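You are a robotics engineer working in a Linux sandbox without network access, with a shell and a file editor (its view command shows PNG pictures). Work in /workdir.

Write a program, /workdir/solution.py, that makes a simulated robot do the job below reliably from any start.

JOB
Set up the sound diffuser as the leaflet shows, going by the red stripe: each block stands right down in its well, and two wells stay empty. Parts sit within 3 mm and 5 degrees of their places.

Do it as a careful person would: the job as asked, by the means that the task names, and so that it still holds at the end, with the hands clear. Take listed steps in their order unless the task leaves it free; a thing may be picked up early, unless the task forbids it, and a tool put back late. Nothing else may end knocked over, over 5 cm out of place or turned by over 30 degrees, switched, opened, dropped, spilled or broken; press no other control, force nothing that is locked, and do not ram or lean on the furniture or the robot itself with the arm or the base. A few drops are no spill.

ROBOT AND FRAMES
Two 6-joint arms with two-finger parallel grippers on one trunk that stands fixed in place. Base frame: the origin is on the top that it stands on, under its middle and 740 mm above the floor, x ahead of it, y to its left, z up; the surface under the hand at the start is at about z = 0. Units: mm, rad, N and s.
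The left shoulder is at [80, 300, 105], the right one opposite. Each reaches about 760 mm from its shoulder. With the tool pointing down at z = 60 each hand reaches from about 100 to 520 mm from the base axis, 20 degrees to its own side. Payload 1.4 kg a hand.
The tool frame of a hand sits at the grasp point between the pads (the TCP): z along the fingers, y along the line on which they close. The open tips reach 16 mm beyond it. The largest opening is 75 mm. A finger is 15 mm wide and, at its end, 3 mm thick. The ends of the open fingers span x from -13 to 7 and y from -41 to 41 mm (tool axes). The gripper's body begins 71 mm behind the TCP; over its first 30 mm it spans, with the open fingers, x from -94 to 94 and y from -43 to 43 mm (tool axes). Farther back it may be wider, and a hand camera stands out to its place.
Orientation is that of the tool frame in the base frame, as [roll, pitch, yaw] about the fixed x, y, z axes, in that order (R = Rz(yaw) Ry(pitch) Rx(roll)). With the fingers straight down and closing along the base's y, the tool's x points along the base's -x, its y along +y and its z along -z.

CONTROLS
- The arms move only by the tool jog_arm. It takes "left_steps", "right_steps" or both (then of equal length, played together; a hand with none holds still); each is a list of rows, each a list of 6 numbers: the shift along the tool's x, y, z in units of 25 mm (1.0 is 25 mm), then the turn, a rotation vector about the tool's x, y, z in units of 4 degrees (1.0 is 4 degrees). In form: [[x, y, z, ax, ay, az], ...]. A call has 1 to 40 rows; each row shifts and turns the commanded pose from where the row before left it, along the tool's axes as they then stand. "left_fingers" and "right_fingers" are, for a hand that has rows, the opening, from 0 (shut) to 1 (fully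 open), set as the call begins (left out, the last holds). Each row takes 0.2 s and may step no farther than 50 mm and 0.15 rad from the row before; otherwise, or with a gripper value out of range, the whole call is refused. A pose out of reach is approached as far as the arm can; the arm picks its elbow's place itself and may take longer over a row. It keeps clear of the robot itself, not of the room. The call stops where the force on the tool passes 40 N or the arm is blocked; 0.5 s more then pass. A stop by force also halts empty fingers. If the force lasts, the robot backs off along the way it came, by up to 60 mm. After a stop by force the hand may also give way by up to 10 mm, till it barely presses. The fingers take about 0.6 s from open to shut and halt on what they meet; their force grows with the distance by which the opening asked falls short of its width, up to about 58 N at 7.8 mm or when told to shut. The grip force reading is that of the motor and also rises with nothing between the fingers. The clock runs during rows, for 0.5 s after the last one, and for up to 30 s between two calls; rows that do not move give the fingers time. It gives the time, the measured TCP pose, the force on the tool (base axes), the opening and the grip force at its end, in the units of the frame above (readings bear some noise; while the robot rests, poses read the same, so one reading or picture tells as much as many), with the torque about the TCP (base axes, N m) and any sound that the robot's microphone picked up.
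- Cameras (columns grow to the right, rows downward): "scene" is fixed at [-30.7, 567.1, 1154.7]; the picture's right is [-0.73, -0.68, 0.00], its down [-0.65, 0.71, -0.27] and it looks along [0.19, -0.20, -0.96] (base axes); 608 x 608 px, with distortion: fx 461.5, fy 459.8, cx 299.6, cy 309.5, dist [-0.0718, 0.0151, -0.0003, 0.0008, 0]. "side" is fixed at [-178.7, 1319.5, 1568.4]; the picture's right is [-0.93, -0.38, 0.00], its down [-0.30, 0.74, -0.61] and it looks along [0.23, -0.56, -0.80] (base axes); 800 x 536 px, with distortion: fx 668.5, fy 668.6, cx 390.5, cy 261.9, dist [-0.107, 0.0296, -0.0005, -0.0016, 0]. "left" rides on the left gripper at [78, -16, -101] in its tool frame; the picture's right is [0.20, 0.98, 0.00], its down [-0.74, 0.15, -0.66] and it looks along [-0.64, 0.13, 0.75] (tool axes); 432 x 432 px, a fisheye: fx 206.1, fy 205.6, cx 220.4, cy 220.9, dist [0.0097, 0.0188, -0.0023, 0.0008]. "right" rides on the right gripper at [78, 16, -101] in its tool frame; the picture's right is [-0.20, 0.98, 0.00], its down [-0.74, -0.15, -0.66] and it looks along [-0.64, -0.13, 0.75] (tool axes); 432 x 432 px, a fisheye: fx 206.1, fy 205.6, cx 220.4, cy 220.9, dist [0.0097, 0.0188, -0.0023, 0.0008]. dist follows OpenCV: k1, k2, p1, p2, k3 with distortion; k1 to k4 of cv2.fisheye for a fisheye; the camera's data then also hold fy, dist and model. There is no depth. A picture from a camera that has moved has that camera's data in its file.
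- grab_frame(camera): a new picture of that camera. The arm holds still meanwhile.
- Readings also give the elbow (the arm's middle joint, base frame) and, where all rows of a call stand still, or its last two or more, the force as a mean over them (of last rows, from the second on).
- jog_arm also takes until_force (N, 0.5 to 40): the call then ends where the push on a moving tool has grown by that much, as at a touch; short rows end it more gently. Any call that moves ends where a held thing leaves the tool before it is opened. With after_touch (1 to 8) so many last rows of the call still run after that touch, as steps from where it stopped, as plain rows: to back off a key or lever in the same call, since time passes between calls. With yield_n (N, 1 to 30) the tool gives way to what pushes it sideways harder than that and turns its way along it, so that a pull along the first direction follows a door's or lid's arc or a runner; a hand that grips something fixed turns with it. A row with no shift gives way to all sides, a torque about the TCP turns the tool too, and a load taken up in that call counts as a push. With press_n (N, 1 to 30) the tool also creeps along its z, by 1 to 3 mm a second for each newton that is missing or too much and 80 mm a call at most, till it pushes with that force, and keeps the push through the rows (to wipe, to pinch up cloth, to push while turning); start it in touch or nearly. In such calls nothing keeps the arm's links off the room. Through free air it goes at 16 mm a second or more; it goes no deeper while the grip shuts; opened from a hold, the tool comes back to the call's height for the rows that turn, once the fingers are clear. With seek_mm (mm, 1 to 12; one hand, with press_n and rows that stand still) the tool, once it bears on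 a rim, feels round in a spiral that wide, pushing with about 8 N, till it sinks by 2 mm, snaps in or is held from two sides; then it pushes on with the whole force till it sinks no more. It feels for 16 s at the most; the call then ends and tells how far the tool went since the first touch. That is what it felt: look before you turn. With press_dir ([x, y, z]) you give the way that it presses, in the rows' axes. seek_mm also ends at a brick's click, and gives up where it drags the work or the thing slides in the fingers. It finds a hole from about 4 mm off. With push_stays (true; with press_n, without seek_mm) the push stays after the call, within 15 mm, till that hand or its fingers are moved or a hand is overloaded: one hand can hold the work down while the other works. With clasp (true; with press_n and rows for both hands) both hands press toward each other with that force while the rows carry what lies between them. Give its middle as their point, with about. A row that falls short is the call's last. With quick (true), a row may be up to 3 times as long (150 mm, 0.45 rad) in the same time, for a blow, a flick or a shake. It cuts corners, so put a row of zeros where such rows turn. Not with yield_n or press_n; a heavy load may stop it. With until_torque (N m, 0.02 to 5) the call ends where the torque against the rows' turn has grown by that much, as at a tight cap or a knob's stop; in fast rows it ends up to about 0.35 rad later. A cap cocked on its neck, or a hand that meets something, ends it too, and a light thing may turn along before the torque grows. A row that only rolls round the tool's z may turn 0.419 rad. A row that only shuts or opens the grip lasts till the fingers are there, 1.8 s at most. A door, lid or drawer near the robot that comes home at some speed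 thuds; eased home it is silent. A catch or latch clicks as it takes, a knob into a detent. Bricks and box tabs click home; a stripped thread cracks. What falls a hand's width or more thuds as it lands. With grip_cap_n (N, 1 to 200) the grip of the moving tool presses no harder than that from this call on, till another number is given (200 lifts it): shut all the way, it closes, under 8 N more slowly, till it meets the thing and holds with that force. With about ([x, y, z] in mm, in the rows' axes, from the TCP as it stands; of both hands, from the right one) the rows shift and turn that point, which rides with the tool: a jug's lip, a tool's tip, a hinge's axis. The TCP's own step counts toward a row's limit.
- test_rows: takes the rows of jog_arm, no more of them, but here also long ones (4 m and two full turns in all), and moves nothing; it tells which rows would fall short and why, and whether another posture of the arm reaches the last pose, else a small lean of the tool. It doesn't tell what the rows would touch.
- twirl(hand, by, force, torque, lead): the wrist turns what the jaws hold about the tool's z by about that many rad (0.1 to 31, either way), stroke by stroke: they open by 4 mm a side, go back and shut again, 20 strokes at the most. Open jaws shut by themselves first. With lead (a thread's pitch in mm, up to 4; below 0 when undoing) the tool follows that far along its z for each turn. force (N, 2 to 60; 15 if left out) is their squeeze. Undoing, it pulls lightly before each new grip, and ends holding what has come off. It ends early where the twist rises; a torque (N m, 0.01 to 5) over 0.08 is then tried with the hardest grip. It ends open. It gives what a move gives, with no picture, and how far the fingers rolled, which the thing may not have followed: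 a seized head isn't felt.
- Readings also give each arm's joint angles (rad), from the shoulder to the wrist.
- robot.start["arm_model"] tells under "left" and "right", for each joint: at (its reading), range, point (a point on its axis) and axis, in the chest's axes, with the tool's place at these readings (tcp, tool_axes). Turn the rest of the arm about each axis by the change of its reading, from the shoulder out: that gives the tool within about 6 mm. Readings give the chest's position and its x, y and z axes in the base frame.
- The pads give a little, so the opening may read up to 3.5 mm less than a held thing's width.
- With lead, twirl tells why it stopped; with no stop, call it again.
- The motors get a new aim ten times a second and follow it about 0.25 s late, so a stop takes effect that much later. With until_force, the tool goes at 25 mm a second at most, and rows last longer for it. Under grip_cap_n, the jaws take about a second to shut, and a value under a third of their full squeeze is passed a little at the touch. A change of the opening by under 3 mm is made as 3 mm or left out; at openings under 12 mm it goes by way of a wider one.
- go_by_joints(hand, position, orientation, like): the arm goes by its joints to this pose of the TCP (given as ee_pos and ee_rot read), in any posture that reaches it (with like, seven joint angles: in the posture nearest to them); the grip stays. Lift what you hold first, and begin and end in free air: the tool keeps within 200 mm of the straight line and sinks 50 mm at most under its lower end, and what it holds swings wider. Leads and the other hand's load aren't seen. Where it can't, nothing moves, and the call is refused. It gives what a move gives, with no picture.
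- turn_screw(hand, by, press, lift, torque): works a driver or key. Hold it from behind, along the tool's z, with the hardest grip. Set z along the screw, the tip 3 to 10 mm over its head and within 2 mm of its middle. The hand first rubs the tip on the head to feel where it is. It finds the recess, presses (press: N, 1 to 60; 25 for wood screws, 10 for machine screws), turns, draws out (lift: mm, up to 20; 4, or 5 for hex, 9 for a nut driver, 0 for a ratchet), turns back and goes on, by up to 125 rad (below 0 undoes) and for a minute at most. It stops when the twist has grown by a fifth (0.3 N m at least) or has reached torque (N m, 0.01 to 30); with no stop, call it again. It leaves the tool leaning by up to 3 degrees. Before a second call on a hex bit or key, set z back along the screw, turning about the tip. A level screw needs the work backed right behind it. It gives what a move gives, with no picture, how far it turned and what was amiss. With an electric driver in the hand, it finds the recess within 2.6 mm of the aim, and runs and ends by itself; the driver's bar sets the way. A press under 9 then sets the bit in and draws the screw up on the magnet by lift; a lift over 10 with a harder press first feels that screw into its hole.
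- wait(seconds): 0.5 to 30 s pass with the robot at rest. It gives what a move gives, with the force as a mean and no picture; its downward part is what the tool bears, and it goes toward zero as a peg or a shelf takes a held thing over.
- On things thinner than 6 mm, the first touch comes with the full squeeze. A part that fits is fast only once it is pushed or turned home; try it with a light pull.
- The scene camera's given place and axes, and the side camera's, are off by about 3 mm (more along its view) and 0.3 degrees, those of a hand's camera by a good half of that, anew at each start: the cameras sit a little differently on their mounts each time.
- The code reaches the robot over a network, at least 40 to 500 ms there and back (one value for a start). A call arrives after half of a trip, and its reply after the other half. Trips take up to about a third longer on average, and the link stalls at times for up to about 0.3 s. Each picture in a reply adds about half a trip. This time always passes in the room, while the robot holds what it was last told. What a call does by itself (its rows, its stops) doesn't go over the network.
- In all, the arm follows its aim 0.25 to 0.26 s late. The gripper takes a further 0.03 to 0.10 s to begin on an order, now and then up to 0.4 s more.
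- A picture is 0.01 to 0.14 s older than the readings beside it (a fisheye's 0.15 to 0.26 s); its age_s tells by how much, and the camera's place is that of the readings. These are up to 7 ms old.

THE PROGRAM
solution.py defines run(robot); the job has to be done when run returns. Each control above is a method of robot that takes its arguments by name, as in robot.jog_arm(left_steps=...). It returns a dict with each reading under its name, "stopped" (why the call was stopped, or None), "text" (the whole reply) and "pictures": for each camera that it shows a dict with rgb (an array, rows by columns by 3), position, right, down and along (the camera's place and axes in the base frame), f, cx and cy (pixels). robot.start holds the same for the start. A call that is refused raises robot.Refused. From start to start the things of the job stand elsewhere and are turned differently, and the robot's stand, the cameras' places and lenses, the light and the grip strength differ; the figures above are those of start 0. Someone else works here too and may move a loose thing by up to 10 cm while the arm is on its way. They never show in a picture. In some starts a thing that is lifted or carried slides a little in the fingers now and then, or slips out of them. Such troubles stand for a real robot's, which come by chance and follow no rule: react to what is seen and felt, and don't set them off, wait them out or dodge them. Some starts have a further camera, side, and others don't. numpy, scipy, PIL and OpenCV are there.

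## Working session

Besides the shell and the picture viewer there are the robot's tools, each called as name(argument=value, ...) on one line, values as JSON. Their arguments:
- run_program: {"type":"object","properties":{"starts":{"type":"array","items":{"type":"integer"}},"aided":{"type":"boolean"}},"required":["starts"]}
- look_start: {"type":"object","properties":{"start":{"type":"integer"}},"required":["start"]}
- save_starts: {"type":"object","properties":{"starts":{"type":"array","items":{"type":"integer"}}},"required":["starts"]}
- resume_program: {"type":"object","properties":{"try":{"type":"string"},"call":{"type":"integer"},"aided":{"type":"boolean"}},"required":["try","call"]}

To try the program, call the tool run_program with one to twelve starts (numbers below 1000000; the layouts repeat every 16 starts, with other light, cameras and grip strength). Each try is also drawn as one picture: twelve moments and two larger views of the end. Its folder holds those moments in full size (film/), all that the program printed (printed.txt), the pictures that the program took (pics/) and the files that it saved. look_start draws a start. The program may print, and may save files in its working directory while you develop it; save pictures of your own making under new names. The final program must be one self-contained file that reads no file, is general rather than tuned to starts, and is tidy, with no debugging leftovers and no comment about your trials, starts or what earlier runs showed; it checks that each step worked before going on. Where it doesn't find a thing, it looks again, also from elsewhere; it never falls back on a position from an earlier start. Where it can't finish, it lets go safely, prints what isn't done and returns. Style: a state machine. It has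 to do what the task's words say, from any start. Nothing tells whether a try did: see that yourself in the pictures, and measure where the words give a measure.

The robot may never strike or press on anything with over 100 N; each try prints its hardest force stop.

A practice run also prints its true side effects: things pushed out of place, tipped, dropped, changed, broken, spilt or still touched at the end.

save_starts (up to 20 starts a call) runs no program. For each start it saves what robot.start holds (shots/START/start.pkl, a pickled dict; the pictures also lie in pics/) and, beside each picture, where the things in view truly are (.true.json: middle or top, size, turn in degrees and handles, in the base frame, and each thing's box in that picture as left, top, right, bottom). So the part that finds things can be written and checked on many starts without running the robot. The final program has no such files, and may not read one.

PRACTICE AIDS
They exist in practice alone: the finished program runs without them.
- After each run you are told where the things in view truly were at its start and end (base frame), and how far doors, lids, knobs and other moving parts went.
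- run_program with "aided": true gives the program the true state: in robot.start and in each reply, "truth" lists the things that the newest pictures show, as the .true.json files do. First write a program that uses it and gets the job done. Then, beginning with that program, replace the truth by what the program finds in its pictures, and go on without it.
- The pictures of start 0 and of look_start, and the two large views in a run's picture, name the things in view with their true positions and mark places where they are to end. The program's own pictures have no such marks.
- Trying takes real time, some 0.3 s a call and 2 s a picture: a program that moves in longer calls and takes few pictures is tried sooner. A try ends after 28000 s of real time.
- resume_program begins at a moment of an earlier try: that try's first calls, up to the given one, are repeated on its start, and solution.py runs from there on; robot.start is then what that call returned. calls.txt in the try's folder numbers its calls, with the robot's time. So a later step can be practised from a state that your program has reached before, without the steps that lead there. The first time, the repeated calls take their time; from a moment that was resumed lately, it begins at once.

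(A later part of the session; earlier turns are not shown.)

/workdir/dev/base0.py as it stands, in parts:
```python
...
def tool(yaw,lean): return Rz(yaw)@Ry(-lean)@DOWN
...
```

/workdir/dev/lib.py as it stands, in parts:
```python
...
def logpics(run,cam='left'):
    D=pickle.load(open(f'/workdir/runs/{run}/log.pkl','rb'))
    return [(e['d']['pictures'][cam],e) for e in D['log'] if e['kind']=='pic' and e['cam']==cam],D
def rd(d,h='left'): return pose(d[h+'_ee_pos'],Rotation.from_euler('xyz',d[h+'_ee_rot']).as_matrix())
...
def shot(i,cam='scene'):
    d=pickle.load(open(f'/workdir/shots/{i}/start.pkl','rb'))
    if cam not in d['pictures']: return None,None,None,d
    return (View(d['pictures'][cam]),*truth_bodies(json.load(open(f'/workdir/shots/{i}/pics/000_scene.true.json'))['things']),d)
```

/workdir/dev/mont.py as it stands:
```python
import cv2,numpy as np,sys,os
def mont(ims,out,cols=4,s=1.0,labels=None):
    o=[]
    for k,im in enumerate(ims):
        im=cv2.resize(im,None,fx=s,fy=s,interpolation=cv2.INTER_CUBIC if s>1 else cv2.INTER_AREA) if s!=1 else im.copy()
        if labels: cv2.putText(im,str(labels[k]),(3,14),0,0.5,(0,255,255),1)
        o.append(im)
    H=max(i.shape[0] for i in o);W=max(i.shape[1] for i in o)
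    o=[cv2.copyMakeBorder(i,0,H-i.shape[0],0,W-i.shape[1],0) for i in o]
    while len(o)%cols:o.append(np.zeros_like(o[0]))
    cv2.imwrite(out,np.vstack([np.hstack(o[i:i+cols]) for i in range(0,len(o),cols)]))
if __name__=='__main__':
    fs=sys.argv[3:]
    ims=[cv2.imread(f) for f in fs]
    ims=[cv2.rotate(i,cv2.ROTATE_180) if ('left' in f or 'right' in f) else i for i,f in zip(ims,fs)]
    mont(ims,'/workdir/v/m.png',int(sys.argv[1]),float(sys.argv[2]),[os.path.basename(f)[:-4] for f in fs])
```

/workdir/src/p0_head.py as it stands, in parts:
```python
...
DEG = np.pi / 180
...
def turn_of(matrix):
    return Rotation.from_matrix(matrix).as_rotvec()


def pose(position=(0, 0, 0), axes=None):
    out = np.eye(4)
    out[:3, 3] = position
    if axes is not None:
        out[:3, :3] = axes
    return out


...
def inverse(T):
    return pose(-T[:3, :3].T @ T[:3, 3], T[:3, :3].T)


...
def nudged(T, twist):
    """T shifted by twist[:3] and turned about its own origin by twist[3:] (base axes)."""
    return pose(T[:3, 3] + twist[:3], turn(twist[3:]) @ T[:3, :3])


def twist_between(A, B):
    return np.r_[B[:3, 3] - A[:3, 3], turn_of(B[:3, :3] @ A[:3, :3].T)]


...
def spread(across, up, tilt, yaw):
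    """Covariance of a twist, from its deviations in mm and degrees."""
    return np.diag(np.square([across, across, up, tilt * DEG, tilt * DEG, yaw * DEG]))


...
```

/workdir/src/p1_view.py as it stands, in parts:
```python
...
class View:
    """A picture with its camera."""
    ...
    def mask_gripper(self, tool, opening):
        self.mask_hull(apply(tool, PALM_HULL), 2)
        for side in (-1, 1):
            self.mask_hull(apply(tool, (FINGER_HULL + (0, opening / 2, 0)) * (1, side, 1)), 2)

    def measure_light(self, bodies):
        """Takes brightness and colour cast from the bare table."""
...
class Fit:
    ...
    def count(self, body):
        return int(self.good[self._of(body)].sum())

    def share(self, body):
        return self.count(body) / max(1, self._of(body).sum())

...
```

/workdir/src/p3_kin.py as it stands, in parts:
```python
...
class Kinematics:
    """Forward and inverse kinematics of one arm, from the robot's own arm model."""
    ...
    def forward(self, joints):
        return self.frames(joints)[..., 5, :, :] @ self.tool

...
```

View /workdir/start0/pics/000_scene.png

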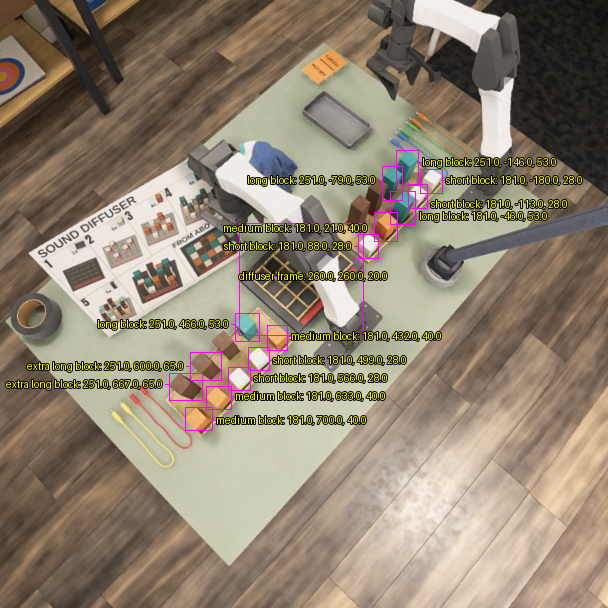

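View /workdir/runs/005_start4/film.png

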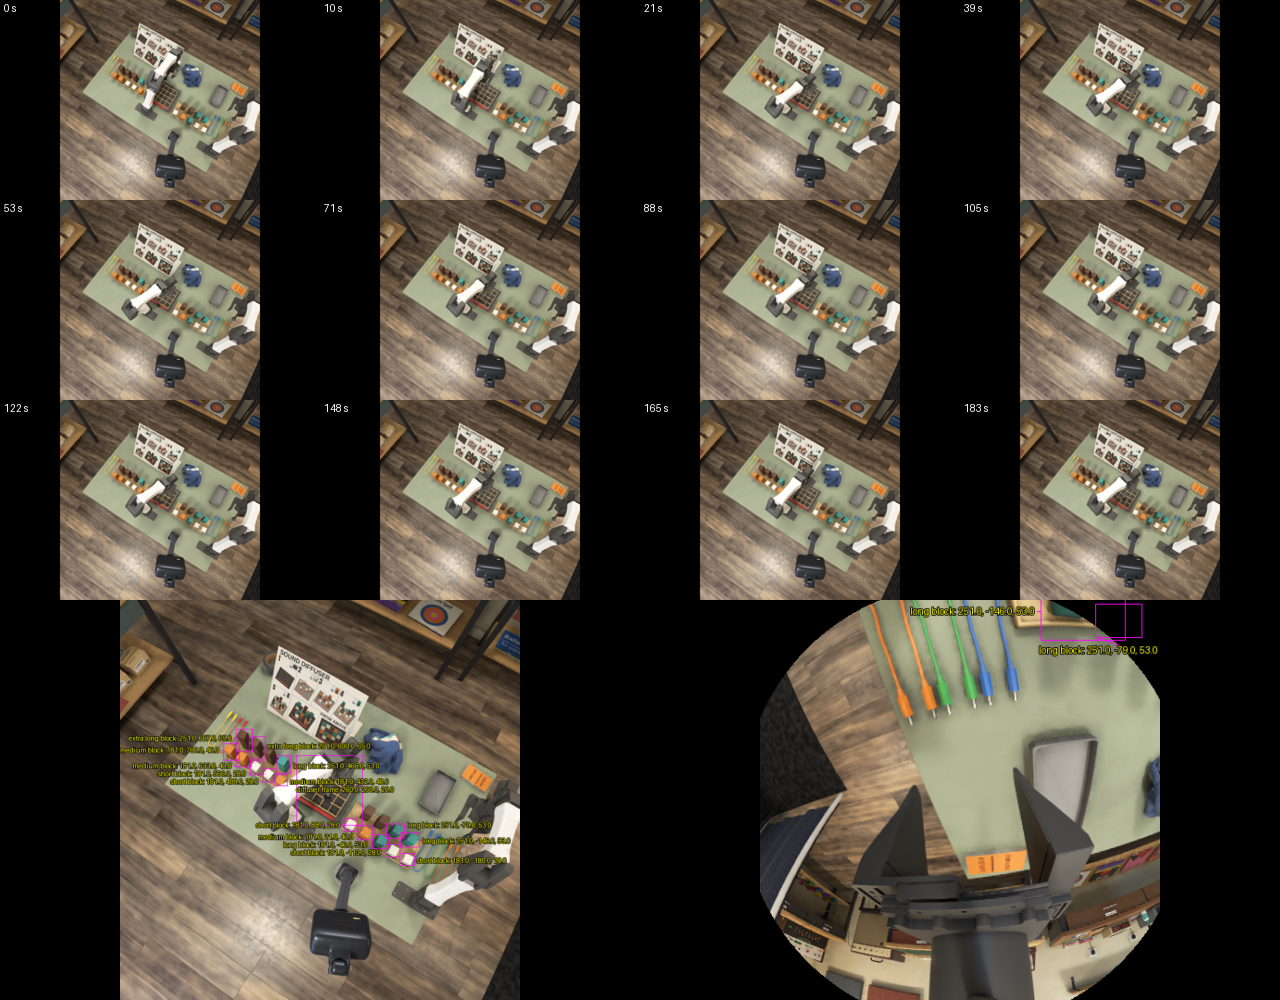

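```bash
cd /workdir && sed -n '/^import numpy as np, pickle/,$p' runs/005_start4/solution.py | tail -70; cat runs/005_start4/printed.txt | cut -c1-200 | head -80; cat shots/0/pics/000_scene.true.json | head -c 1500
```

```text
import numpy as np, pickle, cv2
from scipy.spatial.transform import Rotation as Rot
def rv(v): return Rot.from_rotvec(v).as_matrix()
def Rz(a): return rv([0,0,np.radians(a)])
def Ry(a): return rv([0,np.radians(a),0])
def Rx(a): return rv([np.radians(a),0,0])
DOWN=np.diag([-1.,1,-1])
def tool(yaw,lean): return Rz(yaw)@Ry(-lean)@DOWN
LOG=[]
class Arm:
    def __init__(s,robot,h):
        s.r=robot;s.h=h;s.last=robot.start
        s.p,s.R=s.meas()
    def meas(s,d=None):
        d=d or s.last
        return np.array(d[s.h+'_ee_pos'],float),Rot.from_euler('xyz',d[s.h+'_ee_rot']).as_matrix()
    def rows(s,p,R,step=30,turn=6):
        p=np.array(p,float)
        w=Rot.from_matrix(s.R.T@R).as_rotvec()
        n=int(max(1,np.ceil(np.linalg.norm(p-s.p)/step),np.ceil(np.degrees(np.linalg.norm(w))/turn)))
        rows=[];Rc=s.R
        for i in range(n):
            rows.append([float(x) for x in np.r_[Rc.T@(p-s.p)/n/25,np.degrees(w)/n/4]]);Rc=Rc@rv(w/n)
        return rows
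    def go(s,p,R,f=None,step=30,turn=6,hold=0,quiet=False,**k):
        rows=s.rows(p,R,step,turn)+[[0.]*6]*hold
        a={s.h+'_steps':rows}
        if f is not None:a[s.h+'_fingers']=f
        d=s.r.jog_arm(**a,**k);s.last=d;s.p=np.array(p,float);s.R=R
        mp,mR=s.meas()
        LOG.append(dict(kind='go',h=s.h,p=s.p,R=R,d={k:v for k,v in d.items() if k!='pictures'}))
        if not quiet: print(s.h,'t',d['time_s'],'cmd',np.round(s.p,1),'err',np.round(mp-s.p,1),np.round(np.degrees(Rot.from_matrix(mR@R.T).as_rotvec()),2),'F',d[s.h+'_ft_force'],'w',d[s.h+'_width'],d['stopped'],list(d['pictures']))
        return d
    def pic(s,c,tag=''):
        d=s.r.grab_frame(camera=c)
        LOG.append(dict(kind='pic',cam=c,tag=tag,d=d,last={k:v for k,v in s.last.items() if k!='pictures'}))
        return d
def dump(robot): pickle.dump(dict(start=robot.start,log=LOG),open('log.pkl','wb'))
def run(robot):
    L=Arm(robot,'left');K=Kinematics(robot.start,'left')
    L.go([300,295,170],tool(0,15))
    out=[]
    for r in (110,130,150,180):
        for lean in (0,15,25,35,45):
            s=Arm(robot,'left');s.p,s.R=L.p,L.R
            rows=s.rows([300,300,120],tool(0,lean),500,90);s.p=np.array([300.,300,120]);s.R=tool(0,lean)
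            for z in (60,140):
                u=Arm(robot,'left');u.p,u.R=s.p,s.R
                rr=rows+u.rows([60+r,300,z],s.R,500,90)
                t=robot.test_rows(left_steps=rr)['text'];print(r,lean,z,t[:230])
    def J(): return K.inverse(pose(*L.meas()))
    def play(qs):
        rows=[]
        for q in qs:
            T=K.forward(q);rows+=L.rows(T[:3,3],T[:3,:3],49,8.5);L.p,L.R=T[:3,3],T[:3,:3]
        L.last=robot.jog_arm(left_steps=rows)
    band=np.array([10,6,6,14,14,14])/1000
    rng=np.random.default_rng(0)
    for name,pat in (('none',[0]),('alt',[2,-1.8,1.6,-1.4,1.2,-1,.8,-.6,.4,0]),('alt3',[3,-2.6,2.2,-1.8,1.4,-1,.6,0]),('dbl',[1.6,1.6,-1.3,-1.3,1,1,-.7,-.7,0])):
        for k in range(5):
            L.go(np.array([270,260,120])+rng.uniform(-30,30,3),tool(rng.uniform(-10,10),20+rng.uniform(-5,5)),quiet=True)
            q=K.inverse(pose(L.p,L.R));e0=q-J()
            play([q+a*band for a in pat]);e1=q-J();pe=L.meas()[0]-L.p
            L.pic('left',name)
            L.last=robot.wait(seconds=3)
            print(name,(e0*1000).round(),(e1*1000).round(),((q-J())*1000).round(),pe.round(1))
    dump(robot)
left t 1.5 cmd [300. 295. 170.] err [ 0.2  0.7 -0.7] [-0.31  0.79 -0.17] F [2.8, 0.8, 1.8] w 74.9 None []
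110 0 60 left hand would fall short: row 2 (row 2: the arm would meet the robot's body; short by 28.0 mm and 0.0 rad; no clear posture reaches the last pose from here; it does with the tool turned by 
110 0 140 every row is in reach
110 15 60 left hand would fall short: row 2 (row 2: the arm would meet the robot's body; short by 59.0 mm and 0.0 rad; no clear posture reaches the last pose from here; it does with the tool turned by
110 15 140 every row is in reach
110 25 60 left hand would fall short: row 2 (row 2: the arm would meet the robot's body; short by 80.0 mm and 0.0 rad; no clear posture reaches the last pose from here; it does with the tool turned by
110 25 140 every row is in reach
110 35 60 left hand would fall short: row 2 (row 2: the arm would meet the robot's body; short by 101.0 mm and 0.0 rad; no clear posture reaches the last pose from here)
110 35 140 left hand would fall short: row 2 (row 2: the arm would meet the robot's body; short by 60.0 mm and 0.0 rad; no clear posture reaches the last pose from here; it does with the tool turned b
110 45 60 left hand would fall short: row 2 (row 2: the arm would meet the robot's body; short by 119.0 mm and 0.0 rad; no clear posture reaches the last pose from here)
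110 45 140 left hand would fall short: row 2 (row 2: the arm would meet the robot's body; short by 101.0 mm and 0.0 rad; no clear posture reaches the last pose from here; it does with the tool turned 
130 0 60 left hand would fall short: row 2 (row 2: the arm would meet the robot's body; short by 13.0 mm and 0.0 rad; no clear posture reaches the last pose from here; it does with the tool turned by 
130 0 140 every row is in reach
130 15 60 left hand would fall short: row 2 (row 2: the arm would meet the robot's body; short by 42.0 mm and 0.0 rad; no clear posture reaches the last pose from here; it does with the tool turned by
130 15 140 every row is in reach
130 25 60 left hand would fall short: row 2 (row 2: the arm would meet the robot's body; short by 64.0 mm and 0.0 rad; no clear posture reaches the last pose from here; it does with the tool turned by
130 25 140 every row is in reach
130 35 60 left hand would fall short: row 2 (row 2: the arm would meet the robot's body; short by 84.0 mm and 0.0 rad; no clear posture reaches the last pose from here)
130 35 140 left hand would fall short: row 2 (row 2: the arm would meet the robot's body; short by 36.0 mm and 0.0 rad; no clear posture reaches the last pose from here; it does with the tool turned b
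130 45 60 left hand would fall short: row 2 (row 2: the arm would meet the robot's body; short by 100.0 mm and 0.0 rad; no clear posture reaches the last pose from here)
130 45 140 left hand would fall short: row 2 (row 2: the arm would meet the robot's body; short by 81.0 mm and 0.0 rad; no clear posture reaches the last pose from here; it does with the tool turned b
150 0 60 every row is in reach
150 0 140 every row is in reach
150 15 60 left hand would fall short: row 2 (row 2: the arm would meet the robot's body; short by 27.0 mm and 0.0 rad; no clear posture reaches the last pose from here; it does with the tool turned by
150 15 140 every row is in reach
150 25 60 left hand would fall short: row 2 (row 2: the arm would meet the robot's body; short by 46.0 mm and 0.0 rad; no clear posture reaches the last pose from here; it does with the tool turned by
150 25 140 every row is in reach
150 35 60 left hand would fall short: row 2 (row 2: the arm would meet the robot's body; short by 67.0 mm and 0.0 rad; no clear posture reaches the last pose from here; it does with the tool turned by
150 35 140 left hand would fall short: row 2 (row 2: the arm would meet the robot's body; short by 7.0 mm and 0.0 rad; no clear posture reaches the last pose from here; it does with the tool turned by
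150 45 60 left hand would fall short: row 2 (row 2: the arm would meet the robot's body; short by 83.0 mm and 0.0 rad; no clear posture reaches the last pose from here)
150 45 140 left hand would fall short: row 2 (row 2: the arm would meet the robot's body; short by 59.0 mm and 0.0 rad; no clear posture reaches the last pose from here; it does with the tool turned b
180 0 60 every row is in reach
180 0 140 every row is in reach
180 15 60 every row is in reach
180 15 140 every row is in reach
180 25 60 left hand would fall short: row 2 (row 2: the arm would meet the robot's body; short by 22.0 mm and 0.0 rad; no clear posture reaches the last pose from here; it does with the tool turned by
180 25 140 every row is in reach
180 35 60 left hand would fall short: row 2 (row 2: the arm would meet the robot's body; short by 43.0 mm and 0.0 rad; no clear posture reaches the last pose from here; it does with the tool turned by
180 35 140 every row is in reach
180 45 60 left hand would fall short: row 2 (row 2: the arm would meet the robot's body; short by 56.0 mm and 0.0 rad; no clear posture reaches the last pose from here; it does with the tool turned by
180 45 140 left hand would fall short: row 2 (row 2: the arm would meet the robot's body; short by 24.0 mm and 0.0 rad; no clear posture reaches the last pose from here; it does with the tool turned b
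none [15. -5.  7. -7. 12.  8.] [12. -6.  6. -5. 12.  8.] [11. -5.  5. -4. 12.  7.] [0.5 0.8 0.2]
none [ -1.   3. -14.   8.  10.  13.] [ 0.  2. -8.  4. 12. 12.] [ 0.  1. -6.  3. 11. 11.] [-1.1 -1.2 -1.7]
none [  4.   5. -13.   8.  -2.  -7.] [  2.   5. -12.   7.  -3.  -7.] [  2.   6. -12.   8.  -4.  -7.] [-0.9  1.  -2.2]
none [-6. -8.  9.  7. -9. -2.] [-5. -8.  9.  7. -8. -2.] [-5. -8.  9.  6. -8. -1.] [ 3.8 -0.1  1.5]
none [ 7. -3. -9. 10.  6.  9.] [ 6. -3. -9. 10.  7. 10.] [ 5. -4. -8.  9.  6.  9.] [ 0.5  0.2 -2.7]
alt [ -7.   7. -13.  12.  -9.  -6.] [-1. -0. -3. -0. -3.  1.] [-1. -1. -2. -1. -3.  1.] [-0.6  0.2 -1. ]
alt [ 4. 16.  5. -7.  5.  7.] [ 2.  2. -2. -1.  3.  6.] [ 2.  2. -2. -1.  3.  6.] [-0.6  0.4 -0.2]
alt [ -1.  -8. -13.   7.   8.  11.] [ 4. -0. -4. -0.  2.  4.] [ 4. -1. -3. -1.  2.  5.] [-0.8  0.9 -1.3]
alt [  7.   7.   9. -10.  -4.  -4.] [ 2. -1.  2. -1.  0.  3.] [ 1. -1.  2. -1.  1.  3.] [0.2 0.4 0.3]
alt [ 3.  4.  5. -7. -1. -2.] [-0.  0.  1. -0. -2.  4.] [-0.  0.  1. -0. -2.  4.] [0.2 0.4 0.3]
alt3 [  1.   8. -11.   6.  -1.   0.] [ 3. -0. -3. -4.  0.  4.] [ 3. -1. -2. -4.  0.  4.] [-1.2  1.1 -0.9]
alt3 [-7. -7.  8.  8.  2.  6.] [ 4. -1. -5.  0.  0.  5.] [ 5. -2. -4. -0.  0.  5.] [-0.7  1.2 -1.5]
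alt3 [ 6.  5. 14. -9.  9. 10.] [ 1. -1. -0.  1. -1.  3.] [ 1. -1. -0.  1. -1.  3.] [ 0.2  0.4 -0.2]
alt3 [  0.  12. -18.  14.  -5.   0.] [ 4. -3. -2. -1.  1.  5.] [ 4. -3. -1. -1.  1.  5.] [-0.2  1.1 -1. ]
alt3 [ -0. -12.  11.  -9.  10.  12.] [ 0.  1. -3.  0.  0. -2.] [-0.  0. -2.  0.  1. -0.] [-0.6 -0.  -0.7]
dbl [ 10.  -6. -13.   9.   8.   8.] [ 6. -4.  1.  2.  4.  4.] [ 4. -4.  1.  2.  2.  3.] [ 0.9  0.6 -0.5]
dbl [ 4. 10.  8. -5. -8. -6.] [ 2. -3.  2. -1.  0.  5.] [ 2. -3.  2. -1.  0.  5.] [0.4 0.4 0. ]
dbl [ -3.  -8. -12.   9.  -6.  -4.] [ 1. -3. -4.  4.  0.  4.] [ 3. -4. -2.  3.  3.  6.] [ 0.2  0.4 -1.5]
dbl [-4.  4. 11. -9.  7.  7.] [ 1. -2.  3. -0.  2.  5.] [ 1. -3.  3. -0.  2.  5.] [0.7 0.2 0.3]
dbl [  9.   5. -13.  12.   8.  12.] [ 1. -1. -6.  2.  1.  5.] [ 2. -1. -5.  2.  3.  6.] [-0.7  0.5 -2.1]
{"time_s": 0.0, "things": [{"name": "diffuser frame", "centre": [260.0, 260.0, 20.0], "size": [250.0, 210.0, 39.0], "yaw": -90.0, "tilt": 0, "foot_top_z": [0.0, 39.0], "box": [239, 223, 363, 335]}, {"name": "short block", "centre": [181.0, 499.0, 28.0], "size": [36.0, 36.0, 45.0], "yaw": -95.0, "tilt": 0, "foot_top_z": [5.0, 50.0], "box": [248, 347, 269, 370]}, {"name": "short block", "centre": [181.0, 88.0, 28.0], "size": [36.0, 36.0, 45.0], "yaw": -88.0, "tilt": 0, "foot_top_z": [5.0, 50.0], "box": [358, 234, 378, 258]}, {"name": "short block", "centre": [181.0, 566.0, 28.0], "size": [36.0, 36.0, 45.0], "yaw": -92.0, "tilt": 0, "foot_top_z": [5.0, 50.0], "box": [228, 367, 250, 390]}, {"name": "short block", "centre": [181.0, -180.0, 28.0], "size": [36.0, 36.0, 45.0], "yaw": -85.0, "tilt": 0, "foot_top_z": [5.0, 50.0], "box": [420, 169, 442, 193]}, {"name": "short block", "centre": [181.0, -113.0, 28.0], "size": [36.0, 36.0, 45.0], "yaw": -89.0, "tilt": 0, "foot_top_z":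 [5.0, 50.0], "box": [408, 184, 427, 208]}, {"name": "medium block", "centre": [181.0, 432.0, 40.0], "size": [36.0, 36.0, 70.0], "yaw": -93.0, "tilt": 0, "foot_top_z": [5.0, 75.0], "box": [267, 325, 287, 350]}, {"name": "medium block", "centre": [181.0, 633.0, 40.0], "size": [36.0, 36.0, 70.0], "yaw": -86.0, "tilt": 0, "foot_top_z": [5.0, 75.0], "box": [206, 386, 231, 409]}, {"name": "medium block", "centre": [181.0, 700.0, 40.0], "size": [36.0, 36.0, 70.0], "yaw": -90.0, "tilt": 0, "foot_top_z": [5.0, 75.0], 
```

```bash
cd /workdir && cat > dev/t1.py <<'E'
exec(open('/workdir/dev/lib.py').read())
np.set_printoptions(precision=5)
for run in ('003_start0','004_start10','005_start4'):
    P,D=logpics(run)
    st=D['start'];K=Kinematics(st,'left')
    print(run,len(P),{k:v for k,v in P[0][0].items() if k!='rgb'})
    print(K.limits.T)
    M0=inverse(rd(st))@View(st['pictures']['left']).pose
    print(M0[:3,3],turn_of(M0[:3,:3]))
    for p,e in P[:4]:
        M=inverse(rd(e['last']))@View(p).pose
        print(twist_between(M0,M),K.inverse(rd(e['last']))-np.array(e['last']['left_joint angles'])[K.JOINTS])
    print(st['left_ee_pos'],st['left_ee_rot'],K.tool[:3,3],K.at)
E
python3 dev/t1.py; cat dev/e3.py
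```

```text
003_start0 21 {'position': array([237.4, 279.8, 256.6]), 'right': array([-0.1974,  0.9794, -0.0409]), 'down': array([0.622 , 0.1574, 0.767 ]), 'along': array([ 0.7577,  0.126 , -0.6403]), 'f': 206.1, 'cx': 220.4, 'cy': 220.9, 'fy': 205.6, 'dist': array([ 0.0097,  0.0188, -0.0023,  0.0008]), 'model': 'fisheye', 'age_s': 0.25}
[[-2.58309 -1.53589  0.03491 -1.53589  0.03491 -2.05949]
 [ 3.01942  2.05949  3.05433  1.53589  3.10669  2.05949]]
[  77.71255  -16.02199 -100.93337] [-0.59811 -0.4893   1.30349]
[ 0.54653 -0.28901  0.627   -0.00023  0.00233 -0.00042] [ 0.00059 -0.00031  0.00069  0.00003  0.       0.00082]
[-0.07321 -0.32396 -0.06625 -0.0009   0.0003  -0.00059] [ 0.00041 -0.00074  0.00189 -0.00145  0.      -0.00022]
[ 0.1039  -0.17319  0.20137 -0.00036 -0.00097 -0.00185] [-0.00028  0.00018 -0.00072  0.00041  0.00061  0.0001 ]
[ 0.03884 -0.01679  0.23213 -0.00047  0.00078 -0.00014] [-0.00057 -0.00065 -0.00007 -0.00056 -0.       0.0008 ]
[398.0, 295.1, 121.1] [-3.133, -0.003, -3.141] [398.  295.  121.2] [0.00908 0.43371 1.31074 1.39993 1.56155 0.00855]
004_start10 24 {'position': array([185.4, 244.7, 260.6]), 'right': array([-0.2043,  0.9789, -0.006 ]), 'down': array([0.7333, 0.1571, 0.6615]), 'along': array([ 0.6485,  0.1307, -0.7499]), 'f': 206.1, 'cx': 220.4, 'cy': 220.9, 'fy': 205.6, 'dist': array([ 0.0097,  0.0188, -0.0023,  0.0008]), 'model': 'fisheye', 'age_s': 0.245}
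[[-2.58309 -1.53589  0.03491 -1.53589  0.03491 -2.05949]
 [ 3.01942  2.05949  3.05433  1.53589  3.10669  2.05949]]
[  77.70714  -16.01877 -100.59965] [-0.59862 -0.48891  1.30346]
[ 0.11413 -0.71851 -0.26667 -0.00018  0.00056  0.00002] [-0.00182 -0.00062  0.00072 -0.00003 -0.00058 -0.0002 ]
[ 0.38246 -0.08776  0.06879  0.00027  0.00278 -0.00256] [-0.00068  0.00109 -0.00016 -0.00163  0.00048 -0.00124]
[ 0.02649 -0.41931 -0.40972  0.0002  -0.0008  -0.00094] [-0.00072  0.00069 -0.00065  0.0001  -0.00092 -0.0001 ]
[-0.19008 -0.19818 -0.36646 -0.00164  0.00106 -0.00027] [-0.00141 -0.00084  0.00296 -0.00084 -0.00108 -0.00081]
[398.3, 294.8, 128.6] [-3.133, 0.003, -3.141] [398.3 294.9 128.5] [0.00942 0.43075 1.28526 1.42192 1.56207 0.00925]
005_start4 20 {'position': array([166.7, 250. , 155.8]), 'right': array([-0.02  ,  0.9961, -0.0864]), 'down': array([0.4461, 0.0862, 0.8909]), 'along': array([ 0.8948, -0.0208, -0.446 ]), 'f': 206.1, 'cx': 220.4, 'cy': 220.9, 'fy': 205.6, 'dist': array([ 0.0097,  0.0188, -0.0023,  0.0008]), 'model': 'fisheye', 'age_s': 0.188}
[[-2.58309 -1.53589  0.03491 -1.53589  0.03491 -2.05949]
 [ 3.01942  2.05949  3.05433  1.53589  3.10669  2.05949]]
[  77.91098  -15.71911 -100.84294] [-0.59907 -0.48945  1.30402]
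[-0.07759 -0.65244 -0.19441 -0.00121 -0.00048 -0.00085] [-0.00249  0.00105 -0.00012  0.00005 -0.00171 -0.0009 ]
[ 0.22712 -0.667   -0.24768 -0.00226 -0.00019 -0.00231] [-0.00331  0.00029 -0.00063 -0.00086 -0.00187 -0.00408]
[-0.20829 -0.35947  0.03267 -0.00045 -0.00043 -0.00067] [ 0.00011 -0.00034  0.00015  0.00101 -0.00075 -0.0009 ]
[ 0.12281 -0.56624 -0.32036 -0.00059  0.00086 -0.00169] [-0.00128  0.00071  0.00099 -0.00177 -0.00029 -0.00164]
[398.1, 294.9, 117.9] [-3.135, -0.002, -3.141] [398.1 294.9 117.8] [0.00995 0.43267 1.3254  1.38544 1.56347 0.00942]
def run(robot):
    L=Arm(robot,'left');K=Kinematics(robot.start,'left')
    L.go([300,295,170],tool(0,15))
    out=[]
    for r in (110,130,150,180):
        for lean in (0,15,25,35,45):
            s=Arm(robot,'left');s.p,s.R=L.p,L.R
            rows=s.rows([300,300,120],tool(0,lean),500,90);s.p=np.array([300.,300,120]);s.R=tool(0,lean)
            for z in (60,140):
                u=Arm(robot,'left');u.p,u.R=s.p,s.R
                rr=rows+u.rows([60+r,300,z],s.R,500,90)
                t=robot.test_rows(left_steps=rr)['text'];print(r,lean,z,t[:230])
    def J(): return K.inverse(pose(*L.meas()))
    def play(qs):
        rows=[]
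        for q in qs:
            T=K.forward(q);rows+=L.rows(T[:3,3],T[:3,:3],49,8.5);L.p,L.R=T[:3,3],T[:3,:3]
        L.last=robot.jog_arm(left_steps=rows)
    band=np.array([10,6,6,14,14,14])/1000
    rng=np.random.default_rng(0)
    for name,pat in (('none',[0]),('alt',[2,-1.8,1.6,-1.4,1.2,-1,.8,-.6,.4,0]),('alt3',[3,-2.6,2.2,-1.8,1.4,-1,.6,0]),('dbl',[1.6,1.6,-1.3,-1.3,1,1,-.7,-.7,0])):
        for k in range(5):
            L.go(np.array([270,260,120])+rng.uniform(-30,30,3),tool(rng.uniform(-10,10),20+rng.uniform(-5,5)),quiet=True)
            q=K.inverse(pose(L.p,L.R));e0=q-J()
            play([q+a*band for a in pat]);e1=q-J();pe=L.meas()[0]-L.p
            L.pic('left',name)
            L.last=robot.wait(seconds=3)
            print(name,(e0*1000).round(),(e1*1000).round(),((q-J())*1000).round(),pe.round(1))
    dump(robot)
```

```bash
cd /workdir && cat > dev/t1.py <<'E'
exec(open('/workdir/dev/lib.py').read())
np.set_printoptions(precision=5)
A=[];B=[]
for i in range(40):
    st=pickle.load(open(f'/workdir/shots/{i}/start.pkl','rb'));K=Kinematics(st,'left')
    M=inverse(K.tool)@View(st['pictures']['left']).pose
    A.append(np.r_[M[:3,3],turn_of(M[:3,:3])]);B.append(np.r_[twist_between(K.tool,rd(st)),K.at-np.array(st['left_joint angles'])[K.JOINTS]])
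print(np.mean(A,0),np.std(A,0));print(np.mean(B,0),np.std(B,0))
print(st['text'][:1500])
E
python3 dev/t1.py
```

```text
[  77.64293  -16.11218 -100.761     -0.59945   -0.48801    1.30365] [0.18864 0.17929 0.13427 0.00095 0.00084 0.00107]
[-0.015   -0.0075  -0.05     0.00006 -0.00014  0.00029 -0.00004 -0.00006 -0.00003 -0.00005 -0.00012  0.00017] [0.20682 0.13302 0.16279 0.00066 0.00061 0.00057 0.0005  0.00061 0.00052 0.00052 0.00055 0.00046]
time_s: 0.0
left_ee_pos: [396.9, 295.8, 121.0]
left_ee_rot: [-3.136, -0.007, -3.14]
left_ft_force: [0.3, 0.1, -0.1]
left_ft_torque: [0.01, -0.02, -0.01]
left_width: 75.0
left_finger_force: 0.1
left_joint angles: [0.009, 0.433, 0.0, 1.312, 1.403, 1.566, 0.01]
left_elbow: [191.0, 299.0, 345.0]
right_ee_pos: [395.8, -295.9, 124.8]
right_ee_rot: [3.135, -0.021, -3.14]
right_ft_force: [0.2, -0.4, 0.6]
right_ft_torque: [-0.01, 0.06, -0.02]
right_width: 75.0
right_finger_force: 0.0
right_joint angles: [0.009, 0.443, 0.0, 1.286, 1.433, 1.564, 0.005]
right_elbow: [192.9, -298.9, 343.9]
chest position: [-0.0, 0.0, 105.1]
chest axes: [[1.0, 0.0, 0.0], [0.0, 1.0, 0.0], [0.0, 0.0, 1.0]]
```

```bash
cd /workdir && cat > src/p4_arm.py <<'E'


class Calibration:
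    """What lies between the arm's readings and the truth.

    errors holds the offsets of the six joints, of the tool's place in the starting posture and
    of the hand camera on its mount.
    """

    PRIOR = np.r_[np.array([1.5, 1.5, 1.5, 3.5, 3.5, 3.5]) * DEG, 8, 8, 5, 2, 2, 2, [0.25 * DEG] * 3]
    PLAY = spread(1.0, 0.7, 0.3, 0.35)

    def __init__(self, kin, camera):
        self.kin, self.mount = kin, inverse(kin.tool) @ camera
        self.forget()

    def forget(self):
        self.errors, self.covariance = np.zeros(15), np.diag(self.PRIOR ** 2)
        self.sightings = []

    def _shift(self, errors):
        return errors[6:9] + (self.kin.tool - self.kin.forward(self.kin.at + errors[:6]))[:3, 3]

    def tool(self, joints, errors=None):
        """True tool poses for joint readings."""
        errors = self.errors if errors is None else errors
        return pose(self._shift(errors)) @ self.kin.forward(joints + errors[:6])

    def joints(self, tool):
        """Joint readings for true tool poses."""
        return self.kin.inverse(pose(-self._shift(self.errors)) @ tool) - self.errors[:6]

    def camera(self, joints, errors=None):
        errors = self.errors if errors is None else errors
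        return self.tool(joints, errors) @ nudged(self.mount, errors[9:])

    def _jacobian(self, joints):
        here = self.camera(joints)
        return np.column_stack([twist_between(here, self.camera(joints, self.errors + step))
                                for step in np.diag(self.PRIOR / 100)]) / (self.PRIOR / 100)

    def doubt(self, joints):
        """Covariance of the camera's pose."""
        J = self._jacobian(joints)
        return J @ self.covariance @ J.T + self.PLAY

    def learn(self, joints, camera):
        """Takes in where the camera truly was; returns the worst misfit so far, in deviations."""
        self.sightings.append((joints, camera))
        weight = np.diag(self.PLAY) ** -0.5
        for _ in range(3):
            J = np.vstack([weight[:, None] * self._jacobian(q) for q, _ in self.sightings])
            misfit = np.concatenate([weight * twist_between(self.camera(q), seen)
                                     for q, seen in self.sightings])
            self.covariance = np.linalg.inv(J.T @ J + np.diag(self.PRIOR ** -2))
            self.errors = self.errors + self.covariance @ (J.T @ misfit
                                                           - self.errors / self.PRIOR ** 2)
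        return np.abs(misfit).max()
E
cat > dev/t2.py <<'E'
exec(open('/workdir/dev/lib.py').read())
for run,n in (('003_start0',0),('004_start10',10),('005_start4',4)):
    P,D=logpics(run)
    st=D['start'];K=Kinematics(st,'left');C=Calibration(K,View(st['pictures']['left']).pose)
    _,fr,bl,_=shot(n)
    print(run)
    for k,(p,e) in enumerate(P[:14]):
        t=time.time()
        v=View(p);q=K.inverse(v.pose@inverse(C.mount))
        v.pose=C.camera(q);v.mask_gripper(C.tool(q),e['last']['left_width']);v.measure_light([fr]+bl)
        p0=v.pose
        f=Fit(v,[(fr,None)],bl,camera=C.doubt(q),reaches=(45 if k==0 else 16,8,4,3),search=4000)
        ok=f.share(fr)>.5 and f.count(fr)>150
        w=C.learn(q,v.pose) if ok else -1
        print(k,f.count(fr),round(f.share(fr),2),twist_between(p0,v.pose)/np.r_[1,1,1,DEG,DEG,DEG],round(w,1),round(time.time()-t,2),rd(e['last'])[:3,3])
    print(C.errors/np.r_[[DEG]*6,[1]*6,[DEG]*3])
E
python3 dev/t2.py
```

```text
003_start0
0 602 0.93 [12.09 -7.69 -1.78  1.69  3.12  3.97] 0.1 0.33 [331.2 295.3 170.5]
1 650 0.86 [-5.79  0.76  0.06  0.16 -0.94  0.07] 2.0 0.3 [264.  260.5 159.9]
2 741 0.86 [-0.61 -0.36  0.72  0.05 -0.52  0.05] 2.2 0.33 [259.3 260.1 100.6]
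3 658 0.8 [ 0.87 -1.02 -2.62  0.04 -0.52  0.  ] 2.6 0.31 [230.4 259.8  71.5]
4 627 0.73 [-3.44 -0.1  -0.06  0.19  0.03 -0.03] 3.5 0.37 [257.7 259.4 145.9]
5 562 0.88 [-3.73 -0.29  0.97  0.2   0.06 -0.21] 4.4 0.27 [299.3 259.6 199.3]
6 718 0.9 [-1.84 -0.25 -0.28 -0.01 -0.5   0.24] 4.4 0.32 [262.2 260.3 143.2]
7 658 0.9 [-0.69 -0.84 -0.04 -0.03 -0.28  0.17] 4.5 0.31 [262.5 258.5 140.5]
8 531 0.93 [ 0.77 -0.35  0.38  0.2  -0.08  0.37] 4.6 0.27 [258.3 260.9 138.3]
9 673 0.9 [-1.34 -0.59  0.24  0.   -0.14 -0.39] 4.7 0.33 [260.1 260.8 150.8]
10 618 0.82 [-2.49 -2.42  0.32  0.21 -0.17 -0.32] 5.1 0.33 [259.9 260.4 140.7]
11 541 0.82 [-2.1  -0.1   0.26 -0.16  0.07 -0.38] 5.4 0.34 [280.7 330.6 170. ]
12 238 0.81 [-2.17 -0.87  0.27 -0.05  0.03 -0.21] 5.7 0.21 [299.8 379.3 192. ]
13 217 0.81 [-2.33 -1.65  1.54 -0.61 -0.46 -0.7 ] 5.9 0.2 [231.5 448.5 189.7]
[ 0.83 -0.28  0.53  1.86  2.28  4.45 -0.19 -0.63 -2.16 -2.16 -0.16 -0.44 -0.1   0.23 -0.01]
004_start10
0 704 0.88 [-10.18  -9.13  -3.71  -1.46  -5.47   5.23] 0.1 0.36 [264.  261.2 160.3]
1 790 0.9 [ 0.15 -0.44  1.07  0.03 -0.17 -0.05] 0.8 0.33 [261.3 260.6 102.3]
2 125 0.15 [ 1.16  3.71 -5.    0.47 -0.2   0.15] -1 0.3 [229.5 260.3  69.9]
3 110 0.13 [-1.63  1.97 -2.81  0.17 -0.14 -0.32] -1 0.32 [293.1 258.6  68.9]
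4 114 0.13 [-2.57  6.96 -1.17  1.28  0.91 -1.73] -1 0.34 [299.1 200.9  74.2]
5 115 0.15 [ 1.79  3.45  0.03 -0.21 -0.68 -1.2 ] -1 0.3 [292.5 330.   74.5]
6 116 0.14 [-3.69 -1.31 -2.82  2.79  0.47 -1.38] -1 0.29 [259.4 261.5 145.8]
7 383 0.66 [-8.45 10.97 -1.9   2.    0.57 -6.96] 13.5 0.24 [297.9 260.6 198.1]
8 206 0.31 [ 1.26  6.51  6.77  2.18 -0.34 -2.53] -1 0.25 [223.7 300.2 202.4]
9 415 0.52 [-3.56 18.93  0.85  0.98 -0.21 -4.58] 10.4 0.3 [255.8 261.3 139. ]
10 479 0.61 [-0.79 -1.64 -0.77 -0.41 -0.03 -3.75] 12.3 0.3 [262.4 259.4 140.2]
11 428 0.66 [-7.67 -0.65 -4.59 -0.02 -0.72 -3.21] 13.7 0.29 [258.4 261.  138. ]
12 384 0.54 [-4.73  2.32 -2.04  0.39  0.21 -2.39] 14.6 0.31 [259.5 259.   91.6]
13 382 0.49 [-4.27 10.02  0.07  0.84  0.21 -2.16] -1 0.3 [257.6 261.2 146.5]
[ 4.54 -0.2  -2.93 -1.79 -0.4   4.88  6.16 -3.72  0.06  7.12 -9.83 -3.74 -0.53 -0.41  0.27]
005_start4
0 736 0.85 [1.8  1.28 0.47 0.11 2.63 0.13] 0.1 0.36 [278.7 247.   92.7]
1 626 0.85 [-0.76 -1.16  0.87 -0.04  0.18 -0.44] 0.6 0.29 [293.7 265.2 132.1]
2 670 0.93 [-0.17  0.38  0.39  0.17  0.08  0.23] 0.8 0.28 [288.1 231.2 139.2]
3 836 0.87 [ 0.15 -0.11 -0.33 -0.1  -0.11 -0.22] 0.7 0.37 [254.3 281.7 124. ]
4 765 0.84 [ 0.09  0.08 -0.11  0.07  0.05  0.08] 0.7 0.37 [242.2 237.7 127.5]
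5 729 0.87 [ 0.16  0.27  0.23 -0.16 -0.   -0.06] 0.7 0.33 [262.4 290.1 147.9]
6 724 0.88 [ 0.77 -0.08  0.21  0.02  0.11 -0.06] 0.7 0.32 [280.7 253.8  97.9]
7 775 0.89 [ 0.56 -0.22  0.31 -0.01  0.06 -0.15] 0.7 0.34 [257.8 260.1 142.1]
8 769 0.9 [ 0.2  -0.04  0.04  0.07  0.    0.05] 0.7 0.34 [274.5 249.7 126. ]
9 663 0.89 [-0.15 -0.04  0.22  0.1   0.04  0.09] 0.8 0.32 [293.6 244.  127.7]
10 739 0.91 [0.34 0.22 0.5  0.03 0.09 0.12] 0.8 0.34 [286.  245.5 141.7]
11 788 0.88 [-0.22  0.21 -0.3   0.01 -0.17  0.02] 0.8 0.36 [248.3 258.2 136.3]
12 807 0.86 [ 0.44  0.25 -0.2   0.04  0.04  0.04] 0.8 0.38 [264.5 242.3  95.3]
13 788 0.92 [ 0.44  0.1  -0.1   0.01 -0.02  0.11] 0.8 0.37 [280.1 243.1 145.5]
[-0.18 -0.52  0.33  2.88 -0.61 -0.01 -0.91 -1.22  1.53  0.06 -0.63 -0.73 -0.03 -0.    0.02]
```

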